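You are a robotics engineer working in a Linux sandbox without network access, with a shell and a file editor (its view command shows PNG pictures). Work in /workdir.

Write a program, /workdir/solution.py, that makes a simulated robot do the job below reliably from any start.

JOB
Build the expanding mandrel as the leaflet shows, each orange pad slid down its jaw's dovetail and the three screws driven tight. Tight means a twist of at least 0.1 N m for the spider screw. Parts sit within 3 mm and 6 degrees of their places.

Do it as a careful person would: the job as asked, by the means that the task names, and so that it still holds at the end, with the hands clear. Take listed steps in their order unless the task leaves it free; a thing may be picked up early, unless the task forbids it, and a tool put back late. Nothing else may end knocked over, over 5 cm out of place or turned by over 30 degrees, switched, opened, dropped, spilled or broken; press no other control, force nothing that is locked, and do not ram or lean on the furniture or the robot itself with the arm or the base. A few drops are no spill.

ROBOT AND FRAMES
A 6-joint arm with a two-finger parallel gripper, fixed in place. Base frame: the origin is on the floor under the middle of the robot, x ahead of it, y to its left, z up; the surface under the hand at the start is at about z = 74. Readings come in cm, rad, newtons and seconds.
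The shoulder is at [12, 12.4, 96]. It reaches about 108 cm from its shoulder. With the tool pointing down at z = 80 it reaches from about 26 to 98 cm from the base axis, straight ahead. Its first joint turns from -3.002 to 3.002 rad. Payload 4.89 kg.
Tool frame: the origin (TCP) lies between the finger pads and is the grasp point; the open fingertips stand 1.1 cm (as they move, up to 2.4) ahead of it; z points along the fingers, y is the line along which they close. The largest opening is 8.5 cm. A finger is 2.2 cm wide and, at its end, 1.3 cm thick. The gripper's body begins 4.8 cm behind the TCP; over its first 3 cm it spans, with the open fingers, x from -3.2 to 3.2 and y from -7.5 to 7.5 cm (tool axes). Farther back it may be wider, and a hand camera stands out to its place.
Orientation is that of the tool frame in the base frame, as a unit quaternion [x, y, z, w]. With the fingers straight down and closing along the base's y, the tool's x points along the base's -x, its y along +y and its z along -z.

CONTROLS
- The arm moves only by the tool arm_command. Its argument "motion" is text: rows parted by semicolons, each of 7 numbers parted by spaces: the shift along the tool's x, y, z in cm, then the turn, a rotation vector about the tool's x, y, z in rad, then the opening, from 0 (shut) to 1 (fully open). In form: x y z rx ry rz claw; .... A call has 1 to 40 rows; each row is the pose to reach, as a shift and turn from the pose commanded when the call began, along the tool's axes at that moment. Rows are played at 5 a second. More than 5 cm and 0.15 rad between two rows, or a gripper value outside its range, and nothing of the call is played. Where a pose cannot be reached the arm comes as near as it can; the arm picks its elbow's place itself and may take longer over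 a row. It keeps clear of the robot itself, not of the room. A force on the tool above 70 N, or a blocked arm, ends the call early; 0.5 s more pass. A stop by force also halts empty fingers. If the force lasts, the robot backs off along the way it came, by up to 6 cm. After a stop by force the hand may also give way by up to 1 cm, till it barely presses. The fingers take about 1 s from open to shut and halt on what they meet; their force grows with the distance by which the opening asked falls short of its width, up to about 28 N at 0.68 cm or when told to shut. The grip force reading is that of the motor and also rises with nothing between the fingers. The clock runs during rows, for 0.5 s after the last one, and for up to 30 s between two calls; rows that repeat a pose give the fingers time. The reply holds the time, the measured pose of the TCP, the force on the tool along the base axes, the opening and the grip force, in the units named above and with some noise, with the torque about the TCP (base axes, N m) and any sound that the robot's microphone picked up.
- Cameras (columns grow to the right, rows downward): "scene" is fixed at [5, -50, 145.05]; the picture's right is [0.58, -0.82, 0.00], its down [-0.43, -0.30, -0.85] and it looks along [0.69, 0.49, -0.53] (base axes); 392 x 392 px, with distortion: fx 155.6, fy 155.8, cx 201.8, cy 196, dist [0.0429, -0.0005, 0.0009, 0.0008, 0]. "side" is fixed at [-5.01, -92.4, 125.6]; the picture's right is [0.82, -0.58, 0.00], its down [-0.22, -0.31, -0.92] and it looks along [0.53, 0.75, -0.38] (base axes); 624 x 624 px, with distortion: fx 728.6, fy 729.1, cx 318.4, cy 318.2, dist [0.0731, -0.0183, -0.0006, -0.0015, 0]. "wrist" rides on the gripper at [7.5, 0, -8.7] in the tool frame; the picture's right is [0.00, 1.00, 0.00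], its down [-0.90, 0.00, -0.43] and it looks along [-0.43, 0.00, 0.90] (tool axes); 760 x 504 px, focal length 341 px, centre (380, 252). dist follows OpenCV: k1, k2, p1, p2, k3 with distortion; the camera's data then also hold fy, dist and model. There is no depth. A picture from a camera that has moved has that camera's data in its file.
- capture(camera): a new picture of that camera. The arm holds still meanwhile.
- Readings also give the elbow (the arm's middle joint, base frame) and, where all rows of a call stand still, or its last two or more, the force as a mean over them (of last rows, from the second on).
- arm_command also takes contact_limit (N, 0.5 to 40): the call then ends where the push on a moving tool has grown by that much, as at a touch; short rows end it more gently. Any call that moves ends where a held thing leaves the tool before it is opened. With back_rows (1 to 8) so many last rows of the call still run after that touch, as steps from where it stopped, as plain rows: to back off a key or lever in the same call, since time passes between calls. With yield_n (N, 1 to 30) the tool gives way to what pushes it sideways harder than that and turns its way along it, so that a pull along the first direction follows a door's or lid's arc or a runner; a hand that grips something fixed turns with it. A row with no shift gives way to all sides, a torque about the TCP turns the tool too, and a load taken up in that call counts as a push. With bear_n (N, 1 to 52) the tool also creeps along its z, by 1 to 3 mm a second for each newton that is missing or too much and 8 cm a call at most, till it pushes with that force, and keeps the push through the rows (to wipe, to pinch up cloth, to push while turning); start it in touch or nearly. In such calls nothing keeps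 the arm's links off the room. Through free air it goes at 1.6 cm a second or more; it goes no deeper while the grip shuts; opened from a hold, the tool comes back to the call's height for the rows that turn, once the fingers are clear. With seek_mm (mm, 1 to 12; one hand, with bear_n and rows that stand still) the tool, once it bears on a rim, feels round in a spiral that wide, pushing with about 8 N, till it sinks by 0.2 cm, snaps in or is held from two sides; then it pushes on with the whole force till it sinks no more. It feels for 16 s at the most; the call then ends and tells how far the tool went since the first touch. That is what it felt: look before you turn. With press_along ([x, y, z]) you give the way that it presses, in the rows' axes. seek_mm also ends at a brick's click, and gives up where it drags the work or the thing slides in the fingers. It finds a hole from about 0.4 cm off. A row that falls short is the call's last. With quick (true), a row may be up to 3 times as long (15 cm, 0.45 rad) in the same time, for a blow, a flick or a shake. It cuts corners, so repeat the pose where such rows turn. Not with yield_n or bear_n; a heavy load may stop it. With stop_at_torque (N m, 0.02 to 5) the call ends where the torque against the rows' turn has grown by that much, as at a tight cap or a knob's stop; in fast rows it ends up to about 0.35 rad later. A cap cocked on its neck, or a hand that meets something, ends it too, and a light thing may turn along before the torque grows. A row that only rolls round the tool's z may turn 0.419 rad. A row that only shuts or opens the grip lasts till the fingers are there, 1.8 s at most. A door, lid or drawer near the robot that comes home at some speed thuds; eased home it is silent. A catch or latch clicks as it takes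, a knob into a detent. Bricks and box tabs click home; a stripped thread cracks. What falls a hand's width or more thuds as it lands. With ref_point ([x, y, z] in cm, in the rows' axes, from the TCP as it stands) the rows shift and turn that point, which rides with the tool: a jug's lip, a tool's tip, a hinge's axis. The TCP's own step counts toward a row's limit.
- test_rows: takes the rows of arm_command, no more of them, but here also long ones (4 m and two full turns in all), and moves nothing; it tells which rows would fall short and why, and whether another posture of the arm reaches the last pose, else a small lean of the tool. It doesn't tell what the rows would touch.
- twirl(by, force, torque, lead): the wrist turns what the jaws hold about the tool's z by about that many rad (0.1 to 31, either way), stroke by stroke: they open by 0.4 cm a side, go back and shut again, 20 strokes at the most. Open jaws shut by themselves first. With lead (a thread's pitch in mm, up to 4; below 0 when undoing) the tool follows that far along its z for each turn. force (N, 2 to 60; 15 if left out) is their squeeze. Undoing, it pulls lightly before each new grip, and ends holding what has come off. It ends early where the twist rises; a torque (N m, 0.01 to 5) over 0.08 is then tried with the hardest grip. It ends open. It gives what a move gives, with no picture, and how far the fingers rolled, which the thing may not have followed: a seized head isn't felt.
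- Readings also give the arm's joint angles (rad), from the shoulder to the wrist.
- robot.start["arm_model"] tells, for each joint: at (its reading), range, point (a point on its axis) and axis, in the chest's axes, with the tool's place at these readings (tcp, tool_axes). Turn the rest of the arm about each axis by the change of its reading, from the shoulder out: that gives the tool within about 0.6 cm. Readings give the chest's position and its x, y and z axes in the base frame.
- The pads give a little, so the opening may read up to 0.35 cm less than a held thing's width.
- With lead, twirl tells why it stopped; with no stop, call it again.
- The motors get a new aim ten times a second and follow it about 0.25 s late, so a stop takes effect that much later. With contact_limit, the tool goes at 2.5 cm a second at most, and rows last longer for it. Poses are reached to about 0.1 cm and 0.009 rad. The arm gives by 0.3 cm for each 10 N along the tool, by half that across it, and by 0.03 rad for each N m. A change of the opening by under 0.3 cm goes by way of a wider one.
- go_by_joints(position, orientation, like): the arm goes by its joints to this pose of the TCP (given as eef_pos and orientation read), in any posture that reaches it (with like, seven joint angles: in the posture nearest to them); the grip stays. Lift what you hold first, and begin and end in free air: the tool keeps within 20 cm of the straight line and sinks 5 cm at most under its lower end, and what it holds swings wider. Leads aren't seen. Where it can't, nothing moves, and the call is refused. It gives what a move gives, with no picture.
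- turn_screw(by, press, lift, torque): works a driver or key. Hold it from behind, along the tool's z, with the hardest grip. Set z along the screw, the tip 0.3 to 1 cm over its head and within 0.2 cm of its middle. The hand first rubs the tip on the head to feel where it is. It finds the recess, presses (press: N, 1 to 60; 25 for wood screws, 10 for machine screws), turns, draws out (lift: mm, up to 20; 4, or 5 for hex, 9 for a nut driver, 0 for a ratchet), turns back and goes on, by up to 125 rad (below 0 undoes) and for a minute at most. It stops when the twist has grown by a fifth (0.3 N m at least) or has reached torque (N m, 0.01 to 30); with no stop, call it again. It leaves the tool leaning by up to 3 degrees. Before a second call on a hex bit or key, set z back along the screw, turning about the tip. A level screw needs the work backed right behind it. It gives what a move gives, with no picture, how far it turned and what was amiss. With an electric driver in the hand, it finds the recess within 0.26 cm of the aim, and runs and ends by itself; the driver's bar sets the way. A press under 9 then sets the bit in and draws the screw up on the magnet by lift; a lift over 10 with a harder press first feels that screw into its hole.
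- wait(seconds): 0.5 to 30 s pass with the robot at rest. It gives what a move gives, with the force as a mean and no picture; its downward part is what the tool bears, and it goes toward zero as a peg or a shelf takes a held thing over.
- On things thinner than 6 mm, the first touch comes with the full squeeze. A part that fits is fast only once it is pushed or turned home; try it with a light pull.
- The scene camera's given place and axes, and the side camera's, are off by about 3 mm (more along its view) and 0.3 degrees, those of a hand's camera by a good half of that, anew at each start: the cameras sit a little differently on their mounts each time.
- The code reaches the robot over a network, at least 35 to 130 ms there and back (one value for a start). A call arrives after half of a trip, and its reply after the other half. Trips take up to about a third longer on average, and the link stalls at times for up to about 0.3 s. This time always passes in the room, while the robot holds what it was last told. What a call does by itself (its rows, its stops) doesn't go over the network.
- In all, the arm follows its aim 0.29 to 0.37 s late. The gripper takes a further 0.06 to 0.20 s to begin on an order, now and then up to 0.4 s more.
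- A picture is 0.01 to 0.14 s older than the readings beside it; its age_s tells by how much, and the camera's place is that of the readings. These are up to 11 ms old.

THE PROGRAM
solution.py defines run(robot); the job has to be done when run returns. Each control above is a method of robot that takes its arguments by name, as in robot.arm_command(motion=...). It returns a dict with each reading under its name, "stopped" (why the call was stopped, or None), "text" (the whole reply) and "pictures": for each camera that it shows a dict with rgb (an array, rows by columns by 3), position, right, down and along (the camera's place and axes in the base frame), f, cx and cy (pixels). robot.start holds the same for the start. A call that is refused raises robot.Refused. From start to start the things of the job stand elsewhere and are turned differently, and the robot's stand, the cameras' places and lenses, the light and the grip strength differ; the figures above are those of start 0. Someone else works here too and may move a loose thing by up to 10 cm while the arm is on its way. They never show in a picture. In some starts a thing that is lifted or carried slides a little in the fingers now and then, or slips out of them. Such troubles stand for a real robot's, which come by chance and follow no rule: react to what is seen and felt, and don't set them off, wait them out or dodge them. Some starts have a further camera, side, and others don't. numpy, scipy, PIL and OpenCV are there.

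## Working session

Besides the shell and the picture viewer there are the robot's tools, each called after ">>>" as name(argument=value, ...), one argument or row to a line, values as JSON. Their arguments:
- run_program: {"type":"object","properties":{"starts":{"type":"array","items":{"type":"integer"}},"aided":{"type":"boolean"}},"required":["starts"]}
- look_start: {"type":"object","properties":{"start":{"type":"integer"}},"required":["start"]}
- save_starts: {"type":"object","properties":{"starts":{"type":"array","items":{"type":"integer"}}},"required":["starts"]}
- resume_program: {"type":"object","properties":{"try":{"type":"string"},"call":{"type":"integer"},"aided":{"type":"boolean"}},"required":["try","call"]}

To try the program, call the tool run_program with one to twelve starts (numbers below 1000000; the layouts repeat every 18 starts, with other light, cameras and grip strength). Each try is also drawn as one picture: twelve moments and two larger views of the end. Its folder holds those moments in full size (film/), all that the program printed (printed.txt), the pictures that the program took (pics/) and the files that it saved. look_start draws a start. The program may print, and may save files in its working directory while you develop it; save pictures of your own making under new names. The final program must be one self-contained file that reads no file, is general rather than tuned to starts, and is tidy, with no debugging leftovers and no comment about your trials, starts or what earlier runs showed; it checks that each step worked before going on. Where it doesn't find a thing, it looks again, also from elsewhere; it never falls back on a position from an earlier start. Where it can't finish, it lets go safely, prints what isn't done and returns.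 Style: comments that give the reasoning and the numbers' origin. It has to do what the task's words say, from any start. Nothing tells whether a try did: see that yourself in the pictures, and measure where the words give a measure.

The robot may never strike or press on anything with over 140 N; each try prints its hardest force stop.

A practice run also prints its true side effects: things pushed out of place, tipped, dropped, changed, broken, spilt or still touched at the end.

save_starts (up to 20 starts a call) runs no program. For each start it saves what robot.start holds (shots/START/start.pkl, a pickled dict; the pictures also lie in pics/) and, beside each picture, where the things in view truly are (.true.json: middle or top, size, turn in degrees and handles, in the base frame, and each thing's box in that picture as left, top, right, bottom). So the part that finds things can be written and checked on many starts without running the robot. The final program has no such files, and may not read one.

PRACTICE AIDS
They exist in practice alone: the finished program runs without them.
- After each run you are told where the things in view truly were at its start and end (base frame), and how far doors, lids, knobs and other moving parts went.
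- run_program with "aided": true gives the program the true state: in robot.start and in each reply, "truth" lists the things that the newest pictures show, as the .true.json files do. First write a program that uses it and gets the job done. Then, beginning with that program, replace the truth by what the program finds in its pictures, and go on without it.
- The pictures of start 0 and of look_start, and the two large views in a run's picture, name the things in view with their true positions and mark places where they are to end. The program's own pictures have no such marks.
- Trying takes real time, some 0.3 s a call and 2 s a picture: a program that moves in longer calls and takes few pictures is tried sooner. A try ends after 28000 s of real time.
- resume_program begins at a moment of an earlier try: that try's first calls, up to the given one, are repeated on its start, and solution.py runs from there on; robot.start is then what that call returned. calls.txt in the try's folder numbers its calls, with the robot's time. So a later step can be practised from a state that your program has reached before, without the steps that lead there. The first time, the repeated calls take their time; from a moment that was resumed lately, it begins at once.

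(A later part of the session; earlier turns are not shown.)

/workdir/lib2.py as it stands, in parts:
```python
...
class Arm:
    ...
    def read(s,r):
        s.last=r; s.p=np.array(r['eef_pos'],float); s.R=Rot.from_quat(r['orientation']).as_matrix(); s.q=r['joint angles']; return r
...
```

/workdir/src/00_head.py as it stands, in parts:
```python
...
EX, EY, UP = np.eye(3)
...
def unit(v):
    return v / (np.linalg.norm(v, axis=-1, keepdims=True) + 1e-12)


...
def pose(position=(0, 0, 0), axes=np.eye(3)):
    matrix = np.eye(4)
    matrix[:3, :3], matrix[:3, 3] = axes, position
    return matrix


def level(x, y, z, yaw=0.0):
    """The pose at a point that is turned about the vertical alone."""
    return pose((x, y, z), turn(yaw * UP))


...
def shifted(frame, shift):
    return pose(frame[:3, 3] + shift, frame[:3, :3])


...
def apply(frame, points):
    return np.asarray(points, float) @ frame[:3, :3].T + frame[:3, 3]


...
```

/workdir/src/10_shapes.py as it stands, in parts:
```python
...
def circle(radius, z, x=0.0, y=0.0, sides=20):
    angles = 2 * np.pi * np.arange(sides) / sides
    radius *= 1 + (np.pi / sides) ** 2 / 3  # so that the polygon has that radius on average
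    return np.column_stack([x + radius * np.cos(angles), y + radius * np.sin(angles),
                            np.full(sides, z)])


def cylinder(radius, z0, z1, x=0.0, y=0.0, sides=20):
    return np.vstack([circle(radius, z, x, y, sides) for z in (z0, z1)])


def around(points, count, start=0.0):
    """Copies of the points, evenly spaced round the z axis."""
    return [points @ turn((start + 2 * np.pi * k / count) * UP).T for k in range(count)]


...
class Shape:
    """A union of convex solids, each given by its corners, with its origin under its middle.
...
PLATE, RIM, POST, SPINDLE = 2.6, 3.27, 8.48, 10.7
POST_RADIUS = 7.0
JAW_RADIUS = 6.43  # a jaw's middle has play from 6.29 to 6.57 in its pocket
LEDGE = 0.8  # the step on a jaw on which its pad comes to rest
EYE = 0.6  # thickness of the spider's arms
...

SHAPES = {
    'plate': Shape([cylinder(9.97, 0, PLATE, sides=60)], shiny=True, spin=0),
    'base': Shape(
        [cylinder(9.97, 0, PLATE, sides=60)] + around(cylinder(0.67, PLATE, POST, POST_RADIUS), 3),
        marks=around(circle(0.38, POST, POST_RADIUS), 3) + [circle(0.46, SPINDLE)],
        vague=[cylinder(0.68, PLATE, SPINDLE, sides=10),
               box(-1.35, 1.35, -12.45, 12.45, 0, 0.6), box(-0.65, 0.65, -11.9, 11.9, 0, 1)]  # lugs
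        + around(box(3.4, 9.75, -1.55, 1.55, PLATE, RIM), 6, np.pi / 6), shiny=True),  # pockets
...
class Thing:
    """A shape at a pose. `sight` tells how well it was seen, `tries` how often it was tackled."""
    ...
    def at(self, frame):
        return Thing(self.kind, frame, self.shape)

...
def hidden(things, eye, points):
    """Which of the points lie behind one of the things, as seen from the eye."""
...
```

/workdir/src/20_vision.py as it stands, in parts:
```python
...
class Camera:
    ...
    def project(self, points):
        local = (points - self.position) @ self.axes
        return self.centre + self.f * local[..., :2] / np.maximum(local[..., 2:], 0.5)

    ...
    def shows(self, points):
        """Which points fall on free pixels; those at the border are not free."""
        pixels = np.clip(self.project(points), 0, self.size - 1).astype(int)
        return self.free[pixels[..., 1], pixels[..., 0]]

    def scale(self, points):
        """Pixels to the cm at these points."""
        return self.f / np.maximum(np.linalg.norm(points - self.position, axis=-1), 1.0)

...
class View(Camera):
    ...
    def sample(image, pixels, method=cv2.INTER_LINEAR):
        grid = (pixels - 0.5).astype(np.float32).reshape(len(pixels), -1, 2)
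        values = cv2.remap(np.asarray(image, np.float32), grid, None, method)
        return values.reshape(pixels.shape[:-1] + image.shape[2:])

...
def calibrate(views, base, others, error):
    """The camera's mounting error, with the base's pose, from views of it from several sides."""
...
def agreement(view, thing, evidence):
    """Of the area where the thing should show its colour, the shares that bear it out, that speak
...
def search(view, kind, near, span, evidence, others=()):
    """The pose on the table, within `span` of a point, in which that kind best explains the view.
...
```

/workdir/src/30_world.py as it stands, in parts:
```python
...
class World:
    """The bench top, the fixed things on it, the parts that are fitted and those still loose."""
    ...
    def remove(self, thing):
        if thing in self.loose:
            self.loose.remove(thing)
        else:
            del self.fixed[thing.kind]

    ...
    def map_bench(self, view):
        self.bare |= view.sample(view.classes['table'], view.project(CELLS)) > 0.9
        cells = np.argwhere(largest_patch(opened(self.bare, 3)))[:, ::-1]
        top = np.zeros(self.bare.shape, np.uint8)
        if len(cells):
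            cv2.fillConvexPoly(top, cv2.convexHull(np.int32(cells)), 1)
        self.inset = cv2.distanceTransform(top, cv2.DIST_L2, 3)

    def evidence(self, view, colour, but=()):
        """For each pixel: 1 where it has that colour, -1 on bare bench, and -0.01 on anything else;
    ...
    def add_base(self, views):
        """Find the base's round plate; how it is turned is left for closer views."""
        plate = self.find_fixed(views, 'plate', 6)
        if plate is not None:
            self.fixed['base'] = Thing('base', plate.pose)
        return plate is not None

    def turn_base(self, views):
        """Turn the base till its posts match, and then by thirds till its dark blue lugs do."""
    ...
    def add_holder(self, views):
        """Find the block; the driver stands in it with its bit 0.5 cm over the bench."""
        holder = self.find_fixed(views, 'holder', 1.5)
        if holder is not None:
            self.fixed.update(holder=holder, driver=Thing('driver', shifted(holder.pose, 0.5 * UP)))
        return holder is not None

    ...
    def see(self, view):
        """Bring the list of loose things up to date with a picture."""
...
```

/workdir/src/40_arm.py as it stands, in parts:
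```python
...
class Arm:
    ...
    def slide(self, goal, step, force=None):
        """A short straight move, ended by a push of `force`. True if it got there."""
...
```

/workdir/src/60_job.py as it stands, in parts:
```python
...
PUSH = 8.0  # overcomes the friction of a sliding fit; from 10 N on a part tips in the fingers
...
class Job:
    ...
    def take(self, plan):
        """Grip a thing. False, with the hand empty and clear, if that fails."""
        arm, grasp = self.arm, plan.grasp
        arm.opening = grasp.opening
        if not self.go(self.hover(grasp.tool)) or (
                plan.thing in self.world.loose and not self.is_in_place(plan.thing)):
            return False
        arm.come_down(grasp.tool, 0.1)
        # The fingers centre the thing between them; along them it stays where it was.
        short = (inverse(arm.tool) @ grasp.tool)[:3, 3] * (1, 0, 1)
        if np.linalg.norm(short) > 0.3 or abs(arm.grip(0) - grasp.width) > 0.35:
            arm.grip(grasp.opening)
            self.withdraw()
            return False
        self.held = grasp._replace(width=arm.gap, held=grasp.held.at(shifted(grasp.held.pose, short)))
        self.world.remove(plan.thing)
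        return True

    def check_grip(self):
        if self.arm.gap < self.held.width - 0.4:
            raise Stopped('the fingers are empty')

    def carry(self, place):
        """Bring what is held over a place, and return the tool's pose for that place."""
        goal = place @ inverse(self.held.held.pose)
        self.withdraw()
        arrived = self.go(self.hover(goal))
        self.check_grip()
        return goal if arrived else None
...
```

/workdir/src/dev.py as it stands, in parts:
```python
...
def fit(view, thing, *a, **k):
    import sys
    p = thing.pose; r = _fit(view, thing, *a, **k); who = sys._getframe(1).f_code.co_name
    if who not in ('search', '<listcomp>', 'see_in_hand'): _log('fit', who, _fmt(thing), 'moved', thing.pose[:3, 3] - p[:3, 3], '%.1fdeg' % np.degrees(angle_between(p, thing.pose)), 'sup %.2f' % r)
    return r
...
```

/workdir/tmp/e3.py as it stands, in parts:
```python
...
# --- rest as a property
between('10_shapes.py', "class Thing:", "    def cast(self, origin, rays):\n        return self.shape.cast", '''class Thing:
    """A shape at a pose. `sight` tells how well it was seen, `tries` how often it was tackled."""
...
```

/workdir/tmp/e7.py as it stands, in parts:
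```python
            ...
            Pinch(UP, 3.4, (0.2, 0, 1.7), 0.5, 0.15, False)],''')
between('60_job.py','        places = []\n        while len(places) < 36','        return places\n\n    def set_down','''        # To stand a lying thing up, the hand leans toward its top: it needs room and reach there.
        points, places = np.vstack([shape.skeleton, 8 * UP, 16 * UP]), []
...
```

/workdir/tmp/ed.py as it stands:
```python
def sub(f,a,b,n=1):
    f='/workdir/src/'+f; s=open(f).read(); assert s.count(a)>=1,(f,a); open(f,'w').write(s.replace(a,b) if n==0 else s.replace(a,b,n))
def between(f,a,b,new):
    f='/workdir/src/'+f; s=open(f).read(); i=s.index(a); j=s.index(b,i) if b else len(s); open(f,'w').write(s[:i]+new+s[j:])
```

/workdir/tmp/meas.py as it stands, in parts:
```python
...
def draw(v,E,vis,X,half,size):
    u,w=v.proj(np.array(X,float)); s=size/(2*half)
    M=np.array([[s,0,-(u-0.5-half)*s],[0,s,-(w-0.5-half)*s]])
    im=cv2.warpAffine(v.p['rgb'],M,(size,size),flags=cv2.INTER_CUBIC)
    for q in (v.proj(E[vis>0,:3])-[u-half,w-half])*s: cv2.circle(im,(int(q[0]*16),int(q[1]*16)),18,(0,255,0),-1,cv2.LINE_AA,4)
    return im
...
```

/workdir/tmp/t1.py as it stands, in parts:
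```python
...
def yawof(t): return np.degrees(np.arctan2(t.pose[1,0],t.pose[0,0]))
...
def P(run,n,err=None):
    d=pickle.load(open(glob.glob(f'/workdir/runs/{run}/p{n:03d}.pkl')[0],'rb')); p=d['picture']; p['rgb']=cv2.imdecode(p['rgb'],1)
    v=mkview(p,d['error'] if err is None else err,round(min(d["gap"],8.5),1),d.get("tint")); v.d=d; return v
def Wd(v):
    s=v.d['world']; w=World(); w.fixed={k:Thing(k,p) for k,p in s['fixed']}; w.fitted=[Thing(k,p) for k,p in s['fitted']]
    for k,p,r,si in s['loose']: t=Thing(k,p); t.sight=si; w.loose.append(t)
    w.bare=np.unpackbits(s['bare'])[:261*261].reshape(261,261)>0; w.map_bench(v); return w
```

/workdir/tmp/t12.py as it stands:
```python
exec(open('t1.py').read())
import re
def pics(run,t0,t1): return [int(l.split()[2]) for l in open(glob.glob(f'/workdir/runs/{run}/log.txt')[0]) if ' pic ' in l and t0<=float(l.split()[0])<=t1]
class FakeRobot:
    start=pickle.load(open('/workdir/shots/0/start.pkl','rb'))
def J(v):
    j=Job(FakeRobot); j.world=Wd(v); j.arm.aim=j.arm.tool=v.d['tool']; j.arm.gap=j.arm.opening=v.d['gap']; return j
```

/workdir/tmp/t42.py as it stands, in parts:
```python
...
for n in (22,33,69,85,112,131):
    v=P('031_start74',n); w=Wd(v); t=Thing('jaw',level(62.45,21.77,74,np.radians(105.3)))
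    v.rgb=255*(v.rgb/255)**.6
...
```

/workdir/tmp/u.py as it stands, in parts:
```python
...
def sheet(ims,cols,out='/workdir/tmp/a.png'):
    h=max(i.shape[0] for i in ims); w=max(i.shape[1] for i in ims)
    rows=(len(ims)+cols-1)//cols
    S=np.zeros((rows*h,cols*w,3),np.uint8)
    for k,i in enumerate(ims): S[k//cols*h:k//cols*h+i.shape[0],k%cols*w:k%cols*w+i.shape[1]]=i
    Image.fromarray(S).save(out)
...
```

View /workdir/tmp/a.png

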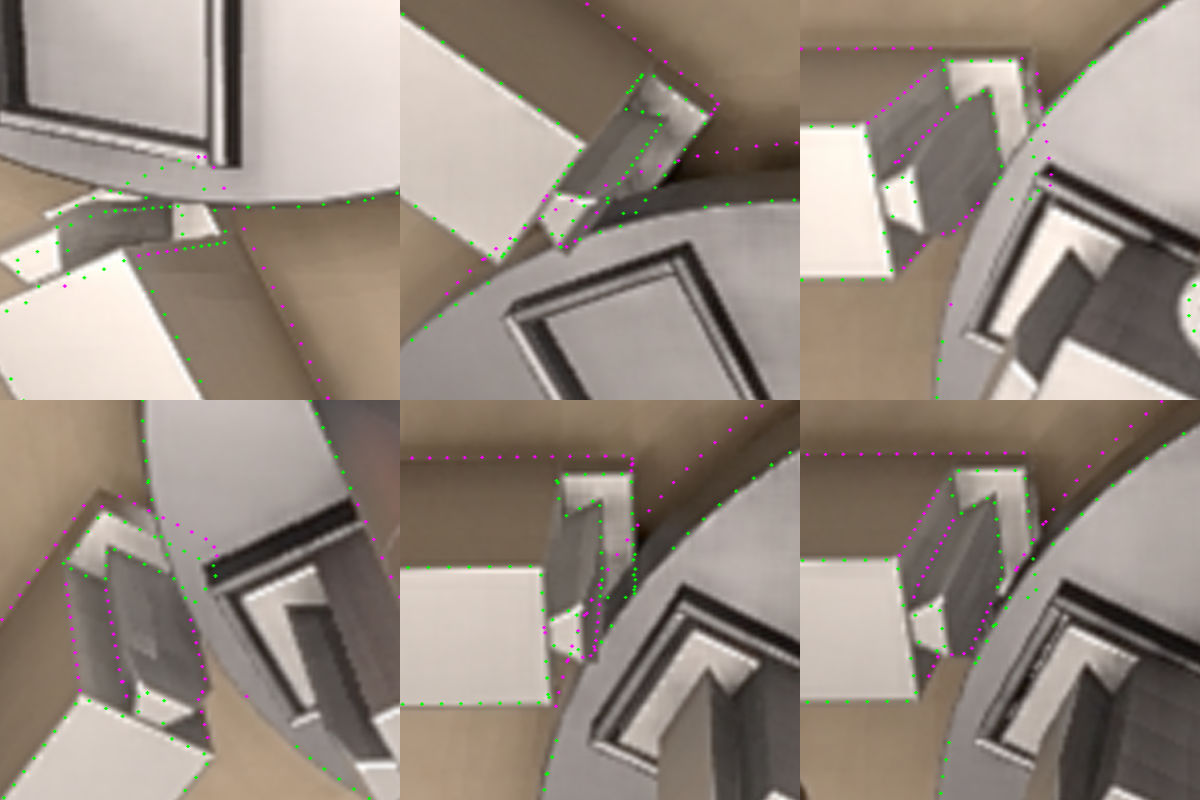

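```bash
cd /workdir/tmp; cat > t43.py <<'E'
exec(open('t12.py').read())
# low oblique views of the base: unwrap the rim profile
ims=[]
for run in ('031_start74','031_start38'):
  for f in sorted(glob.glob(f'/workdir/runs/{run}/p*.pkl'))[11:60]:
    n=int(f[-7:-4]); v=P(run,n); w=Wd(v); b=w.fixed['base']
    d=v.position-b.pose[:3,3]; r=np.hypot(*d[:2]); X=b.pose[:3,3]+9.97*unit(d*(1,1,0))+1.3*UP
    el=np.arctan2(d[2],r-10)
    if v.shows(X[None])[0] and el<0.95 and v.scale(X)>8 and len(ims)<12:
        a0=np.arctan2(d[1],d[0]); A=a0+np.linspace(-.5,.5,300); Z=np.linspace(4,-1.5,220)
        G=np.dstack([np.broadcast_to(b.pose[0,3]+9.97*np.cos(A),(220,300)),np.broadcast_to(b.pose[1,3]+9.97*np.sin(A),(220,300)),np.broadcast_to(74+Z[:,None],(220,300))])
        im=(255*(v.sample(v.rgb,v.project(G),cv2.INTER_CUBIC).clip(0,255)/255)**.55).astype('u1').copy()
        for z in (0,1,2,2.6): y=int((4-z)/5.5*219); cv2.line(im,(0,y),(25,y),(0,255,0)); cv2.line(im,(140,y),(150,y),(0,255,0))
        cv2.putText(im,'%d el%.2f'%(n,el),(5,15),0,.5,(255,255,0)); ims.append(im)
print(len(ims)); sheet(ims,4)
E
timeout 500 python3 -u t43.py
```

```text
6
```

View /workdir/tmp/a.png

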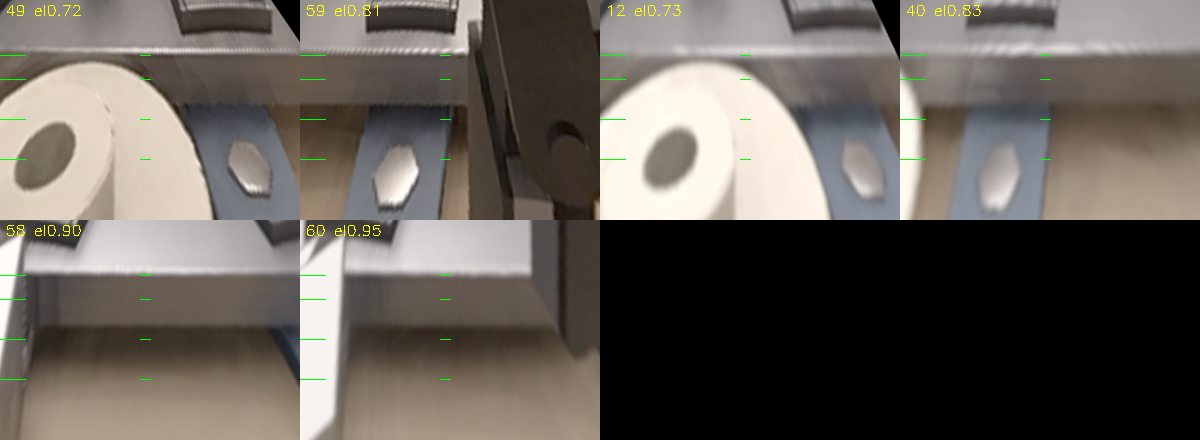

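```bash
cd /workdir/tmp; cat > e8.py <<'E'
from ed import *
sub('10_shapes.py',"""SHAPES = {
    'plate': Shape([cylinder(9.97, 0, PLATE, sides=60)], shiny=True, spin=0),
    'base': Shape(
        [cylinder(9.97, 0, PLATE, sides=60)] + around(cylinder(0.67, PLATE, POST, POST_RADIUS), 3),
        marks=around(circle(0.38, POST, POST_RADIUS), 3) + [circle(0.46, SPINDLE)],
        vague=[cylinder(0.68, PLATE, SPINDLE, sides=10),
""","""# The plate stands 1.4 cm off the bench, so low things can reach under its edge.
_PLATE, _UNDER_PLATE = cylinder(PLATE_RADIUS, 1.4, PLATE, sides=60), cylinder(9.3, 0, 1.4)

SHAPES = {
    'plate': Shape([_PLATE], vague=[_UNDER_PLATE], shiny=True, spin=0),
    'base': Shape(
        [_PLATE] + around(cylinder(0.67, PLATE, POST, POST_RADIUS), 3),
        marks=around(circle(0.38, POST, POST_RADIUS), 3) + [circle(0.46, SPINDLE)],
        vague=[_UNDER_PLATE, cylinder(0.68, PLATE, SPINDLE, sides=10),
""")
sub('10_shapes.py',"POST_RADIUS = 7.0\n","PLATE_RADIUS, POST_RADIUS = 9.97, 7.0\n")
sub('60_job.py',"""        self.world.remove(plan.thing)
        return True
""","""        self.world.remove(plan.thing)
        self.draw_clear()
        return True

    def draw_clear(self):
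        \"\"\"What reaches under the edge of the base's plate is drawn out before it is lifted.\"\"\"
        arm, held, base = self.arm, self.held.held, self.world.fixed['base']
        points = apply(arm.tool @ held.pose, held.shape.skeleton) - base.pose[:3, 3]
        nearest = min(points * (1, 1, 0), key=np.linalg.norm)
        under = PLATE_RADIUS + 0.2 - np.linalg.norm(nearest)
        if under > 0 and points[:, 2].min() < 1:
            arm.slide(shifted(arm.aim, under * unit(nearest) + 0.2 * UP), 0.15, PUSH)
""")
E
python3 e8.py; cat > t44.py <<'E'
exec(open('t12.py').read())
for run in ('031_start74','031_start38','031_start55','031_start57','031_start60','031_start67','031_start73','031_start37'):
    log=open(f'/workdir/runs/{run}/log.txt').read().split('\n'); k=[i for i,l in enumerate(log) if 'fit measure_holder' in l][0]
    ns=[int(l.split()[2]) for l in log[:k] if ' pic ' in l][:-2]
    V=[P(run,n,np.zeros(6)) for n in ns]; close=V[-4:]; views=V[:-4]
    w=World()
    for v in views: w.map_bench(v)
    ok=w.add_base(views); w.add_holder(views); base=w.fixed['base']; plate=Thing('plate',base.pose); o=[w.fixed['driver']]
    e=calibrate(close+views,plate,o,np.zeros(6)); base.pose=plate.pose; w.turn_base(close); e=calibrate(close+views,base,o,e)
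    print(run,e*(1,1,1,1e3,1e3,1e3),base.pose[:2,3],yawof(base).round(1),round(fit(close,base.at(base.pose),.1,o),2)); print('   was',[l for l in log if 'fixtures' in l][0][17:105])
v=P('031_start74',112); w=Wd(v); w.see(v); print([(t.kind,t.pose[:3,3]) for t in w.loose if t.kind=='jaw'])
E
timeout 550 python3 -u t44.py
```

```text
031_start74 [-0.011 -0.12  -0.477  1.002  1.581  0.771] [65.302 33.751] -135.0 0.99
   was -0.01 -0.12 -0.47  1.07  1.65  0.8 ] <base [65.3  33.75 74.  ] y-135.0 r0 s0> <holder [9
031_start38 [ 0.001  0.014 -0.301  0.123 -1.48  -1.088] [65.319 33.805] -134.9 0.97
   was  0.    0.01 -0.3   0.11 -1.59 -0.94] <base [65.32 33.81 74.  ] y-135.0 r0 s0> <holder [9
031_start55 [ 0.005 -0.109  0.014 -1.344 -1.422 -1.068] [60.42  18.822] -134.9 0.98
   was  0.01 -0.11  0.01 -1.34 -1.44 -1.11] <base [60.42 18.82 74.  ] y-134.9 r0 s0> <holder [8
031_start57 [-0.036  0.074 -0.025 -1.921 -0.034  2.835] [60.474 28.777] -135.1 0.96
   was -0.04  0.07 -0.02 -1.99  0.03  2.8 ] <base [60.47 28.78 74.  ] y-135.0 r0 s0> <holder [8
031_start60 [-0.013  0.064  0.037  1.623  0.36   0.784] [70.437 23.717] -135.0 0.93
   was -0.01  0.06  0.04  1.63  0.42  0.83] <base [70.44 23.72 74.  ] y-135.0 r0 s0> <holder [9
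031_start67 [ 0.009  0.135 -0.539 -1.174  3.487  0.001] [18.994 66.529] -90.0 1.0
   was  0.01  0.14 -0.54 -1.15  3.46 -0.03] <base [18.99 66.53 74.  ] y-90.0 r0 s0> <holder [39
031_start73 [ 0.12   0.106 -0.462 -0.39   2.26   1.359] [60.375 18.781] -135.0 1.0
   was  0.12  0.11 -0.46 -0.36  2.26  1.38] <base [60.37 18.78 74.  ] y-135.0 r0 s0> <holder [8
031_start37 [-0.191  0.042 -0.144  1.1    0.61  -3.758] [60.419 18.738] -135.0 0.98
   was -0.19  0.04 -0.14  1.05  0.53 -3.86] <base [60.42 18.74 74.  ] y-135.0 r0 s0> <holder [8
[('jaw', array([62.475, 21.777, 74.   ]))]
```

```bash
cd /workdir; for s in 37 38 39 51; do echo == $s; grep -E 'SCREW|NOT LYING|NOPLAN|NOGRAB|Error|Failure' runs/031_start$s/log.txt | cut -c1-220; done
```

```text
== 37
  160  NOT LYING
AttributeError: 'NoneType' object has no attribute 'shows'
== 38
  396  NOT LYING
  507  SCREW 64 65 66 67 h 0.00 True [72.08 32.   82.3 ] [('spider screw', [70.2, 67.3, 74.9], 0)]
  584  SCREW 72 73 74 75 h -0.01 True [60.37 28.85 82.3 ] [('spider screw', [70.2, 67.3, 74.9], 0)]
  610  NOT LYING
  639  NOT LYING
  668  NOT LYING
  724  NOGRAB
  777  NOGRAB
  829  NOGRAB
== 39
  465  SCREW 63 64 65 66 h 0.12 True [58.69 35.44 82.3 ] [('spider screw', [58.6, 35.5, 83.2], 0)]
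  489  NOT LYING
  606  SCREW 77 78 79 80 h 0.16 True [67.27 26.87 82.3 ] [('spider screw', [38.3, 47.4, 74.4], 78)]
  629  NOT LYING
ValueError: matmul: Input operand 0 does not have enough dimensions (has 0, gufunc core with signature (n?,k),(k,m?)->(n?,m?) requires 1)
== 51
  229  SCREW 25 26 27 28 h -0.04 True [68.52 35.38 82.3 ] [('spider screw', [57.8, 28.3, 74.4], 78)]
  251  NOT LYING
  282  NOT LYING
ValueError: matmul: Input operand 0 does not have enough dimensions (has 0, gufunc core with signature (n?,k),(k,m?)->(n?,m?) requires 1)
```

```bash
cd /workdir/tmp; grep -A14 Traceback ../runs/031_start39/log.txt | tail -12 | cut -c1-150; cat > t45.py <<'E'
exec(open('t12.py').read())
ims=[]
for run,ns,X in (('031_start38',(64,65,66,67),(72.08,32.,83)),('031_start38',(72,73,74,75),(60.37,28.85,83)),('031_start39',(63,64,65,66),(58.69,35.44,83)),('031_start39',(77,78,79,80),(67.27,26.87,83)),('031_start51',(25,26,27,28),(68.52,35.38,83))):
    for n in ns[1:]:
        v=P(run,n); v.rgb=255*(v.rgb.clip(0,255)/255)**.7; ims.append(draw(v,[],X,2.2,250)); cv2.putText(ims[-1],'%s %d'%(run[-2:],n),(5,15),0,.5,(255,255,0))
ims=[ims[3*i+k] for k in range(3) for i in range(5)]
sheet(ims,5)
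E
timeout 500 python3 -u t45.py
```

```text
  698  Traceback (most recent call last):
  File "solution.py", line 2052, in run
    PARTS = {'spider': 1}; j.fit_parts(); PARTS = full; test_a(j)
                                                        ~~~~~~^^^
  File "solution.py", line 2006, in test_a
    g = j.carry(place); j.arm.slide(shifted(g, 1.0 * UP) @ pose(axes=turn(0.12 * EY)), 0.8); j.arm.slide(shifted(g, 1.0 * UP) @ pose(axes=turn(0.24 * 
  File "solution.py", line 1571, in carry
    goal = place @ inverse(self.held.held.pose)
           ~~~~~~^~~~~~~~~~~~~~~~~~~~~~~~~~~~~~
ValueError: matmul: Input operand 0 does not have enough dimensions (has 0, gufunc core with signature (n?,k),(k,m?)->(n?,m?) requires 1)

  698  end
```

View /workdir/tmp/a.png

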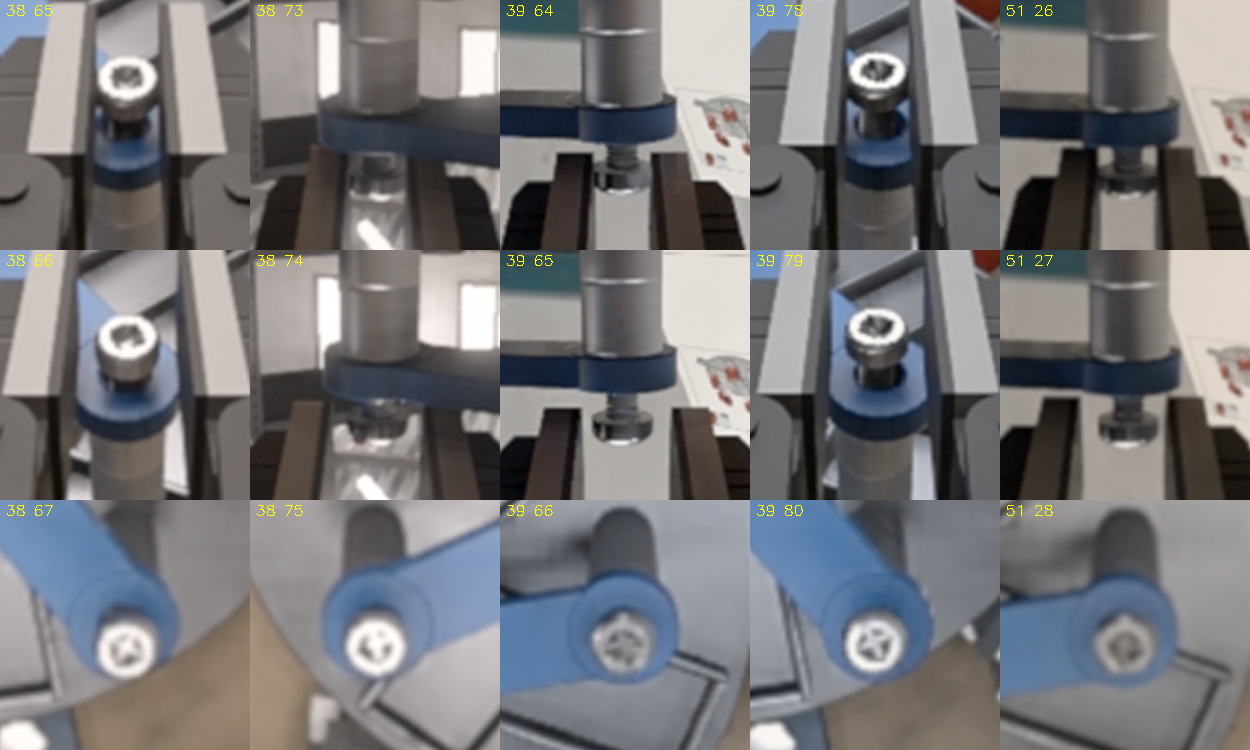

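```bash
cd /workdir; python3 - <<'E'
import glob,re,collections,numpy as np
H=collections.defaultdict(list)
for f in glob.glob('runs/02[5-9]*/log.txt')+glob.glob('runs/03*/log.txt'):
    kind=None
    for l in open(f):
        m=re.search(r'> try_part (\w+)',l)
        if m: kind=m.group(1)
        if '> drive' in l: kind='driver'
        m=re.search(r'< insert .* = (\S+)',l)
        if m: H[kind].append(float('nan') if m.group(1)=='None' else float(m.group(1)))
for k,v in H.items():
    v=np.array(v); print(k,len(v),'None',np.isnan(v).sum(),np.nanpercentile(v,[0,5,25,50,75,90,95,98,100]).round(2))
print(sorted(x for x in H['screw'] if x>.15))
E
grep -n -B3 -A12 'insert .*= 0.37' runs/030_start39/log.txt | cut -c1-170; grep -E 'find_recess|drove' runs/028_start6/log.txt | cut -c1-200 | head
```

```text
spring 30 None 0 [-0.53 -0.47 -0.42 -0.38 -0.34 -0.31 -0.29 -0.29 -0.28]
jaw 196 None 31 [-0.12 -0.01  0.01  0.02  0.04  0.2   0.24  0.48  0.52]
pad 126 None 0 [-0.1  -0.02  0.01  0.02  0.03  0.05  0.18  0.84  1.42]
cone 19 None 0 [-0.01 -0.01  0.    0.01  0.02  0.04  0.1   0.31  0.45]
spider 31 None 0 [-0.07 -0.03  0.01  0.03  0.05  0.07  0.1   0.14  0.16]
screw 69 None 0 [-0.34 -0.07  0.    0.03  0.07  0.17  0.22  0.33  0.53]
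driver 17 None 0 [-0.15 -0.14 -0.09 -0.04  0.04  0.69  0.83  0.93  0.99]
[0.16, 0.19, 0.21, 0.21, 0.23, 0.25, 0.37, 0.53]
556- 1557    < is_in_place <screw [83.01  9.46 74.27] y25.0 r1 s10> = True
557- 1571   < take Plan(screw cost0.6 open2.4 pitch0.0) = True
558- 1586    stop [57.99 37.16 85.06] goal [58.01 37.24 84.29] [-0.4, 0.2, -0.5] gap 1.08 stopped in row 10: the 
559: 1586   < insert [58.7  35.45 82.3 ] = 0.37
560- 1594    pic 138 [58.5  36.14 95.01] [-1.2 -0. ]
561- 1594    fit confirm <screw [58.33 35.29 82.3 ] y-71.2 r0 s0> moved [-0.37 -0.16  0.  ] 11.2deg sup 0.71
562- 1598    pic 139 [59.42 35.65 94.92] [-2.78 -0.  ]
563- 1598    fit confirm <screw [58.73 35.7  82.3 ] y-33.9 r0 s0> moved [0.03 0.25 0.  ] 26.1deg sup 0.59
564- 1598   < confirm <screw [58.73 35.7  82.3 ] y-33.9 r0 s0> = True
565- 1598  < try_part = True
566- 1598  plan <driver [85.98 24.41 74.5 ] y45.3 r0 s0> Plan(driver cost0.0 open5.5 pitch0.0) 0.1s
567- 1610  < take Plan(driver cost0.0 open5.5 pitch0.0) = True
568- 1610  > drive [55.56 23.74 83.1 ]
569- 1630    stop [ 55.57  23.71 103.27] goal [ 55.56  23.73 102.13] [0.7, 0.3, -2.7] gap 4.22 stopped in row 14: the 
570- 1643    stop [ 55.83  23.73 103.25] goal [ 55.74  23.73 102.13] [1.2, 0.7, -2.6] gap 4.22 stopped in row 14: the 
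571- 1657    stop [ 55.54  23.89 103.11] goal [ 55.56  23.91 102.13] [-0.1, -1.2, -2.0] gap 4.22 stopped in row 17: the 
 1047   < find_recess [ 65.29  18.5  102.34] = True
 1052   drove [ 65.26  18.44 102.31] [0.4, -0.3, -1.5] [0.0, -0.01, 0.07] stopped in row 24: the torque grew by the amount asked; the commanded pose is now the measured one []
 1070   < find_recess [ 77.    21.64 102.34] = True
 1076   drove [ 77.06  21.59 102.3 ] [0.9, -0.3, -1.2] [0.03, -0.05, 0.01] stopped in row 26: the torque grew by the amount asked; the commanded pose is now the measured one []
 1088   < find_recess [ 68.42  30.21 102.34] = True
 1094   drove [ 68.53  30.17 102.27] [0.8, 0.0, -1.8] [0.1, -0.22, 0.18] stopped in row 26: the torque grew by the amount asked; the commanded pose is now the measured one []
```

```bash
cd /workdir; grep -c 'insert .*= None' runs/02[5-9]*/log.txt runs/03*/log.txt | grep -v ':0'; grep -l 'insert .*= 0.53' runs/0[23]*/log.txt; grep -B6 -A8 'insert .*= 0.53' runs/0[23]*/log.txt | cut -c1-170; python3 - <<'E'
import glob,re,collections,numpy as np
S=collections.defaultdict(list)
for f in glob.glob('/workdir/runs/02[5-9]*/log.txt')+glob.glob('/workdir/runs/03*/log.txt'):
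    for l in open(f):
        m=re.search(r'fit confirm <(\w+) .*moved \[(.*)\] (\S+)deg sup (\S+)',l)
        if m: S[m.group(1)].append((np.linalg.norm(np.array(m.group(2).split(),float)),float(m.group(4))))
for k,v in S.items():
    v=np.array(v); print(k,len(v),'moved',np.percentile(v[:,0],[50,75,90,95,99]).round(2),'sup',np.percentile(v[:,1],[1,5,10,25,50]).round(2))
E
```

```text
runs/025_start13/log.txt:1
runs/025_start16/log.txt:2
runs/025_start3/log.txt:1
runs/028_start10/log.txt:1
runs/028_start12/log.txt:1
runs/028_start13/log.txt:2
runs/028_start14/log.txt:2
runs/030_start32/log.txt:20
runs/030_start37/log.txt:1
runs/027_start13/log.txt
runs/027_start13/log.txt-  412  stop [ 12.97  70.15 103.22] goal [ 12.94  70.15 102.19] [-0.1, 0.4, -3.6] gap 4.2 stopped in row 13: the 
runs/027_start13/log.txt-  412  TOUCH 2 (0, 0) [-0.14  0.02] [-0.08  0.04  0.73] [-0.1, 0.4, -3.6]
runs/027_start13/log.txt-  414  pic 38 [ 12.94  70.11 104.08] [-1.57  0.1 ]
runs/027_start13/log.txt-  425   stop [ 40.    81.53 100.22] goal [40.04 81.62 99.84] [-1.0, 0.3, -3.2] gap 4.2 stopped in row 6: the  
runs/027_start13/log.txt-  430   stop [ 39.97  81.63 100.26] goal [40.04 81.74 99.84] [-0.3, -0.3, -2.3] gap 4.2 stopped in row 6: the  
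runs/027_start13/log.txt-  443   stop [39.95 81.46 94.42] goal [40.04 81.5  94.08] [-1.6, 1.4, -2.8] gap 4.2 stopped in row 40: the 
runs/027_start13/log.txt:  443  < insert [40.04 81.65 74.5 ] = 0.53
runs/027_start13/log.txt-  451  pic 39 [ 35.4   73.01 108.56] [-2.09  0.35]
runs/027_start13/log.txt-  451  end <base [19.01 66.68 74.  ] y-90.0 r0 s0> <holder [40.04 81.65 74.  ] y90.1 r0 s4> <leaflet [20.11 99.73 74.  ] y90.1 r0 s0> <wall [20.1
spring 30 moved [0.1  0.16 0.18 0.2  0.24] sup [0.78 0.79 0.8  0.84 0.87]
jaw 165 moved [0.07 0.1  0.14 0.16 0.18] sup [0.68 0.72 0.76 0.83 0.93]
pad 126 moved [0.08 0.11 0.14 0.16 0.22] sup [0.81 0.86 0.91 0.95 0.97]
cone 19 moved [0.07 0.09 0.1  0.1  0.11] sup [0.82 0.83 0.83 0.85 0.89]
spider 26 moved [0.07 0.1  0.13 0.14 0.16] sup [0.53 0.77 0.8  0.83 0.85]
screw 70 moved [0.06 0.11 0.18 0.23 0.3 ] sup [0.56 0.58 0.61 0.68 0.76]
```

```bash
cd /workdir/tmp; cat > t46.py <<'E'
exec(open('t12.py').read())
R=[]
for f in sorted(glob.glob('/workdir/runs/02[5-9]*/log.txt')+glob.glob('/workdir/runs/03*/log.txt')):
    run=f.split('/')[-2]; n=None
    for l in open(f):
        if ' pic ' in l: n=int(l.split()[2])
        m=re.search(r'fit confirm <screw \[(.*?)\] .*moved \[(.*)\] (\S+)deg sup (\S+)',l)
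        if m and glob.glob(f'/workdir/runs/{run}/p{n:03d}.pkl'):
            X=np.array(m.group(1).split(),float); v=P(run,n)
            top=X+1.8*UP
            disc=np.vstack([circle(r,0,sides=16) for r in (.15,.3,.42)])+top
            ring=circle(.75,0,sides=32)+X*(1,1,0)+(74+POST+EYE)*UP
            t=Thing('screw',level(*X)); ring=ring[~hidden([Thing('screw',level(*X),Shape([cylinder(.62,1.3,1.9),cylinder(.45,0,1.4)]))],v.position,ring)]
            b=v.classes['blue']
            R.append((v.sample(b,v.project(disc)).mean(),v.sample(b,v.project(ring)).mean(),float(m.group(4)),np.linalg.norm(np.array(m.group(2).split(),float)),run,n,draw(v,[t],top,1.8,200)))
R.sort(key=lambda r:r[1]-r[0])
for r in R[:10]: print(np.round(r[:4],2),r[4:6])
print(np.percentile([r[:2] for r in R],[10,50,90],axis=0))
sheet([r[6] for r in R[:12]],6)
E
timeout 500 python3 -u t46.py
```

```text
[0.61 0.38 0.71 0.4 ] ('030_start39', 138)
[0.04 0.   0.77 0.09] ('028_start14', 79)
[0.   0.43 0.87 0.01] ('028_start14', 83)
[0.32 0.76 0.59 0.25] ('030_start39', 139)
[0.29 0.78 0.6  0.23] ('028_start13', 71)
[0.18 0.81 0.7  0.13] ('030_start43', 129)
[0.14 0.81 0.86 0.17] ('028_start6', 76)
[0.02 0.74 0.65 0.01] ('025_start17', 79)
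[0.06 0.84 0.86 0.03] ('025_start7', 66)
[0.21 1.   0.64 0.24] ('028_start12', 67)
[[0.    0.809]
 [0.004 1.   ]
 [0.171 1.   ]]
```

View /workdir/tmp/a.png

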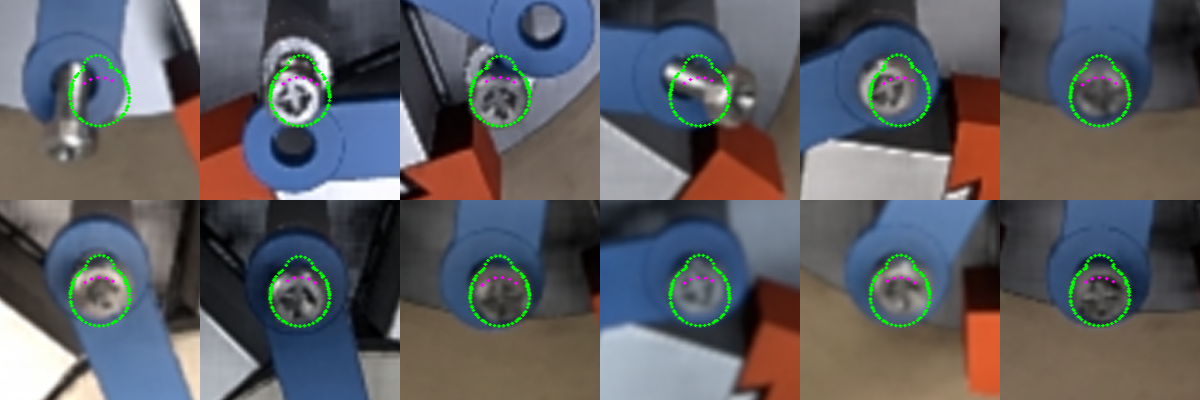

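```bash
cd /workdir; grep -n -A48 '> try_part spider' runs/028_start14/log.txt | cut -c1-190 | head -70
```

```text
383: 1196  > try_part spider
384- 1200    pic 74 [-6.66 91.02 88.83] [-0.57  0.35]
385- 1200    see 0.3s +<screw [-4.36 82.89 74.  ] y2.1 r0 s14>
386- 1200   < examine <spider [-10.95  94.46  74.  ] y1.3 r0 s11> = True
387- 1200   plan <spider [-10.95  94.46  74.  ] y1.3 r0 s11> Plan(spider cost0.4 open4.8 pitch0.2) 0.3s
388- 1202     pic 75 [-10.93  94.14  81.59] [-1.05  0.2 ]
389- 1202     fit is_in_place <spider [-10.95  94.48  74.  ] y1.4 r0 s0> moved [-0.01  0.02  0.  ] 0.1deg sup 0.87
390- 1202    < is_in_place <spider [-10.95  94.46  74.  ] y1.3 r0 s11> = True
391- 1212   < take Plan(spider cost0.4 open4.8 pitch0.2) = True
392- 1231    stop [29.59 69.91 87.53] goal [29.67 69.84 87.44] [0.2, 1.3, -0.1] gap 3.57 stopped in row 9: the  
393- 1240    stop [29.75 69.94 85.74] goal [29.77 69.9  85.27] [-0.1, -1.0, 0.0] gap 3.57 stopped in row 16: the 
394- 1240   < insert [29.4  70.   82.48] = 0.07
395- 1246    pic 76 [30.06 69.54 98.54] [-0.55 -0.  ]
396- 1246    fit confirm <spider [29.44 69.96 82.48] y33.2 r0 s0> moved [ 0.04 -0.04  0.  ] 3.2deg sup 0.45
397- 1246   < confirm <spider [29.44 69.96 82.48] y33.2 r0 s0> = True
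398- 1246  < try_part = True
399- 1246  > try_part screw
400- 1249    pic 77 [58.85 80.47 85.16] [-1.59  0.35]
401- 1249    see 0.2s
402- 1249   < examine <screw [58.87 82.46 74.  ] y-6.6 r0 s12> = True
403- 1249   plan <screw [58.87 82.46 74.  ] y-6.6 r0 s12> Plan(screw cost1.2 open2.4 pitch0.6) 0.4s
404- 1252     pic 78 [59.13 81.23 84.72] [-1.3   0.59]
405- 1252     fit is_in_place <screw [58.84 82.47 74.  ] y-8.6 r0 s0> moved [-0.04  0.01  0.  ] 1.9deg sup 0.50
406- 1252    < is_in_place <screw [58.87 82.46 74.  ] y-6.6 r0 s12> = True
407- 1261   < take Plan(screw cost1.2 open2.4 pitch0.6) = True
408- 1277    stop [36.1  72.67 86.35] goal [36.14 72.6  85.12] [0.7, 0.0, 0.3] gap 1.09 stopped in row 7: the  
409- 1280    stop [36.18 72.64 86.32] goal [36.25 72.63 85.12] [0.6, 0.8, 0.5] gap 1.09 stopped in row 5: the  
410- 1284    stop [36.   72.57 86.33] goal [36.02 72.57 85.12] [0.4, -0.2, 1.7] gap 1.09 stopped in row 4: the  
411- 1288    stop [36.16 72.67 86.34] goal [36.11 72.7  85.12] [0.4, 1.0, 0.7] gap 1.09 stopped in row 4: the  
412- 1292    stop [36.18 72.55 86.33] goal [36.16 72.51 85.12] [-0.7, 0.4, 0.3] gap 1.09 stopped in row 5: the  
413- 1296    stop [36.4  72.61 86.33] goal [36.37 72.66 85.12] [-0.5, 0.4, -0.2] gap 1.09 stopped in row 5: the  
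414- 1300    stop [35.94 72.62 86.33] goal [35.9  72.54 85.12] [-0.6, -0.3, 1.2] gap 1.09 stopped in row 5: the  
415- 1304    stop [36.09 72.8  86.34] goal [36.08 72.8  85.12] [0.4, -0.1, 0.6] gap 1.09 stopped in row 5: the  
416- 1310    stop [36.23 72.38 85.73] goal [36.19 72.41 85.12] [-0.6, 0.8, 0.9] gap 1.09 stopped in row 11: the 
417- 1310   < insert [35.47 73.5  82.3 ] = 0.21
418- 1317    pic 79 [34.89 73.94 95.01] [-0.93  0.  ]
419- 1317    fit confirm <screw [35.38 73.49 82.3 ] y-10.4 r0 s0> moved [-0.09 -0.01  0.  ] 25.4deg sup 0.77
420- 1317   < confirm <screw [35.38 73.49 82.3 ] y-10.4 r0 s0> = True
421- 1317  < try_part = True
422- 1317  > try_part screw
423- 1320    pic 80 [59.41 61.22 86.6 ] [-0.93  0.01]
424- 1320    see 6.1s -<screw [60.08 61.01 74.  ] y-1.7 r0 s0>
425- 1320   < examine <screw [60.08 61.01 74.  ] y-1.7 r0 s0> = False
426- 1320  < try_part = False
427- 1320  > try_part screw
428- 1332    pic 81 [-5.   83.53 86.78] [-0.93  0.  ]
429- 1332    see 1.2s
430- 1332   < examine <screw [-4.36 83.   74.  ] y4.3 r0 s12> = True
431- 1332   plan <screw [-4.36 83.   74.  ] y4.3 r0 s12> Plan(screw cost0.0 open2.4 pitch0.0) 0.4s
```

```bash
cd /workdir/tmp; cat > t47.py <<'E'
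exec(open('t12.py').read())
ims=[]
for n,X in ((75,(-10.95,94.46,75)),(76,(29.4,70,83)),(79,(29.4,70,83))):
    v=P('028_start14',n); w=Wd(v); t=Thing('spider',level(29.4,70,82.48,np.radians(30))) if n>75 else Thing('spider',level(-10.95,94.46,74,np.radians(1.3)))
    ims.append(draw(v,[t],X,11,400)); print([x for x in v.d['truth'] if x['name'].endswith('spider') or 'spider' in x['name'] and 'screw' not in x['name']])
    if n==76:
        print(agreement(v,t,w.evidence(v,'blue',w.fitted)))
sheet(ims,3)
E
timeout 500 python3 -u t47.py; grep -h 'fit confirm <spider' ../runs/0[23]*/log.txt | awk '{print $(NF-2),$NF}' | sort | tr '\n' ';'
```

```text
[{'name': 'blue retaining spider', 'centre': [-11.7, 93.0, 74.9], 'size': [14.0, 12.4, 1.8], 'yaw': -29.0, 'tilt': 0, 'foot_top_z': [74.0, 75.8]}]
[{'name': 'blue retaining spider', 'centre': [29.8, 68.3, 83.4], 'size': [14.0, 12.4, 1.8], 'yaw': 8.0, 'tilt': 0, 'foot_top_z': [82.5, 84.3]}]
[np.float64(0.6124031007751938), np.float64(0.023255813953488372), np.float64(0.0), np.float64(0.03389830508474576)]
[{'name': 'blue retaining spider', 'centre': [29.8, 68.4, 83.4], 'size': [14.0, 12.4, 1.8], 'yaw': 10.0, 'tilt': 0, 'foot_top_z': [82.5, 84.3]}]
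0.0deg 0.80;0.0deg 0.83;0.1deg 0.80;0.1deg 0.82;0.1deg 0.83;0.1deg 0.87;0.1deg 0.89;0.2deg 0.82;0.2deg 0.83;0.2deg 0.85;0.2deg 0.85;0.2deg 0.88;0.2deg 0.88;0.2deg 0.88;0.2deg 0.88;0.2deg 0.90;0.2deg 0.90;0.2deg 0.90;0.3deg 0.91;0.4deg 0.85;0.4deg 0.86;0.4deg 0.86;0.5deg 0.81;0.5deg 0.85;0.5deg 0.86;0.5deg 0.87;0.5deg 0.90;0.6deg 0.76;0.7deg 0.83;0.7deg 0.84;0.8deg 0.80;2.0deg 0.83;3.2deg 0.45;
```

View /workdir/tmp/a.png

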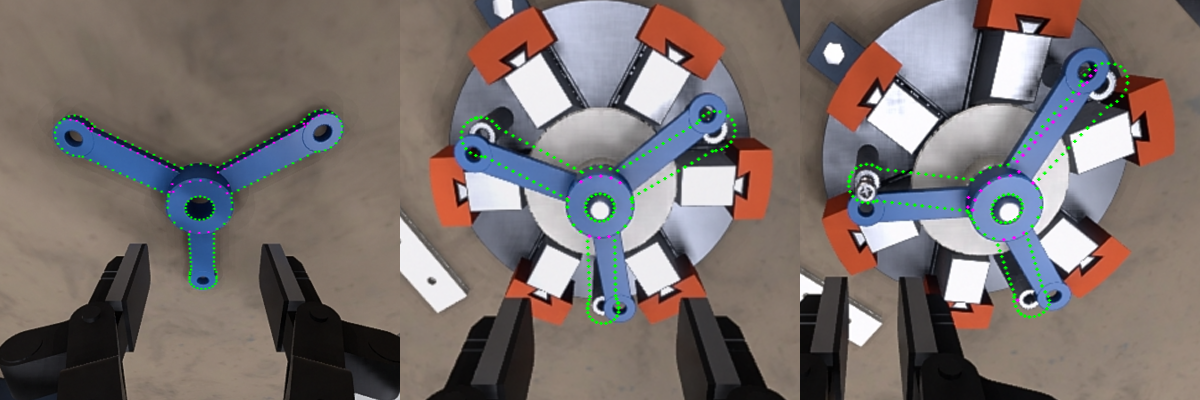

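```bash
cd /workdir
python3 - <<'E'
import glob,re,ast,numpy as np
for f in sorted(glob.glob('/workdir/runs/031*/log.txt')):
    L=open(f).read().split('\n'); b=[l for l in L if 'fixtures' in l][0]; b=np.array(re.search(r'<base \[(.*?)\]',b).group(1).split(),float)
    for l in L:
        if 'PAIRS' in l:
            m=re.search(r'PAIRS (\w+) (\[.*?\]) (\[.*\])',l); T=ast.literal_eval(m.group(3))
            print(f.split('/')[-2],m.group(1),m.group(2).replace(' ',''),[(round(float(np.hypot(*(np.array(c)-b)[:2])),1),c[2],t) for n,c,t in T if np.hypot(*(np.array(c)-b)[:2])<14 and not(t==0 and c[2] in(78.7,79.1,74.9,76.1,75.7))])
E
```

```text
031_start55 spring [(6,15),(7,16),(8,17),(9,18)] [(2.0, 77.8, 90)]
031_start55 jaw [(15,21),(16,22),(17,23),(18,24)] []
031_start55 jaw [(21,27),(22,28),(23,29),(24,30)] []
031_start55 jaw [(27,33),(28,34),(29,35),(30,36)] []
031_start55 jaw [(33,41),(34,42),(35,43),(36,44)] [(4.6, 78.5, 90)]
031_start56 jaw [(6,59),(7,60),(8,61),(9,62),(53,63),(56,64)] []
031_start56 jaw [(59,67),(60,68),(61,69),(62,70),(63,71),(64,72)] []
031_start56 jaw [(67,79),(68,80),(69,81),(70,82),(71,83),(72,84)] []
031_start56 jaw [(79,87),(80,88),(81,89),(82,90),(83,91),(84,92)] []
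031_start56 jaw [(87,97),(88,98),(89,99),(90,100),(91,101),(92,102)] [(6.8, 78.3, 85)]
031_start57 jaw [(8,27),(9,28),(15,29),(18,30),(21,31),(24,32)] [(8.7, 79.4, 0), (6.4, 79.0, 8)]
031_start57 jaw [(27,35),(28,36),(29,37),(30,38),(31,39),(32,40)] [(8.7, 79.4, 0), (6.4, 79.0, 8), (3.6, 79.4, 102)]
031_start57 jaw [(35,43),(36,44),(37,45),(38,46),(39,47),(40,48)] [(6.6, 78.3, 105), (8.7, 79.4, 0), (6.4, 79.0, 8), (3.6, 79.4, 102)]
031_start57 pad [(43,52),(44,53),(45,54),(46,55),(47,56),(48,57)] []
031_start57 pad [(52,61),(53,62),(54,63),(55,64),(56,65),(57,66)] []
031_start60 pad [(62,81),(66,82),(69,83),(72,84),(75,85),(78,86)] []
031_start60 pad [(81,90),(82,91),(83,92),(84,93),(85,94),(86,95)] []
031_start60 pad [(90,98),(91,99),(92,100),(93,101),(94,102),(95,103)] [(12.6, 75.7, 180)]
031_start60 pad [(98,106),(99,107),(100,108),(101,109),(102,110),(103,111)] [(12.6, 75.7, 180)]
031_start60 pad [(106,115),(107,116),(108,117),(109,118),(110,119),(111,120)] [(12.6, 75.7, 180)]
031_start67 pad [(29,52),(35,53),(38,54),(43,55),(46,56),(49,57)] []
031_start67 pad [(52,60),(53,61),(54,62),(55,63),(56,64),(57,65)] [(12.9, 75.0, 90), (9.0, 79.1, 1)]
031_start67 pad [(60,70),(61,71),(62,72),(63,73),(64,74),(65,75)] [(12.9, 75.0, 90), (9.0, 79.1, 1)]
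031_start67 pad [(70,79),(71,80),(72,81),(73,82),(74,83),(75,84)] [(9.0, 79.1, 1)]
031_start67 cone [(79,87),(80,88),(81,89),(82,90),(83,91),(84,92)] []
031_start73 pad [(39,57),(42,58),(45,59),(48,60),(51,61),(54,62)] []
031_start73 cone [(57,65),(58,66),(59,67),(60,68),(61,69),(62,70)] []
031_start73 spider [(65,73),(66,74),(67,75),(68,76),(69,77),(70,78)] [(7.7, 81.7, 0)]
031_start73 screw [(73,84),(74,85),(75,86),(76,87),(77,88),(78,89)] []
031_start73 screw [(84,92),(85,93),(86,94),(87,95),(88,96),(89,97)] []
```

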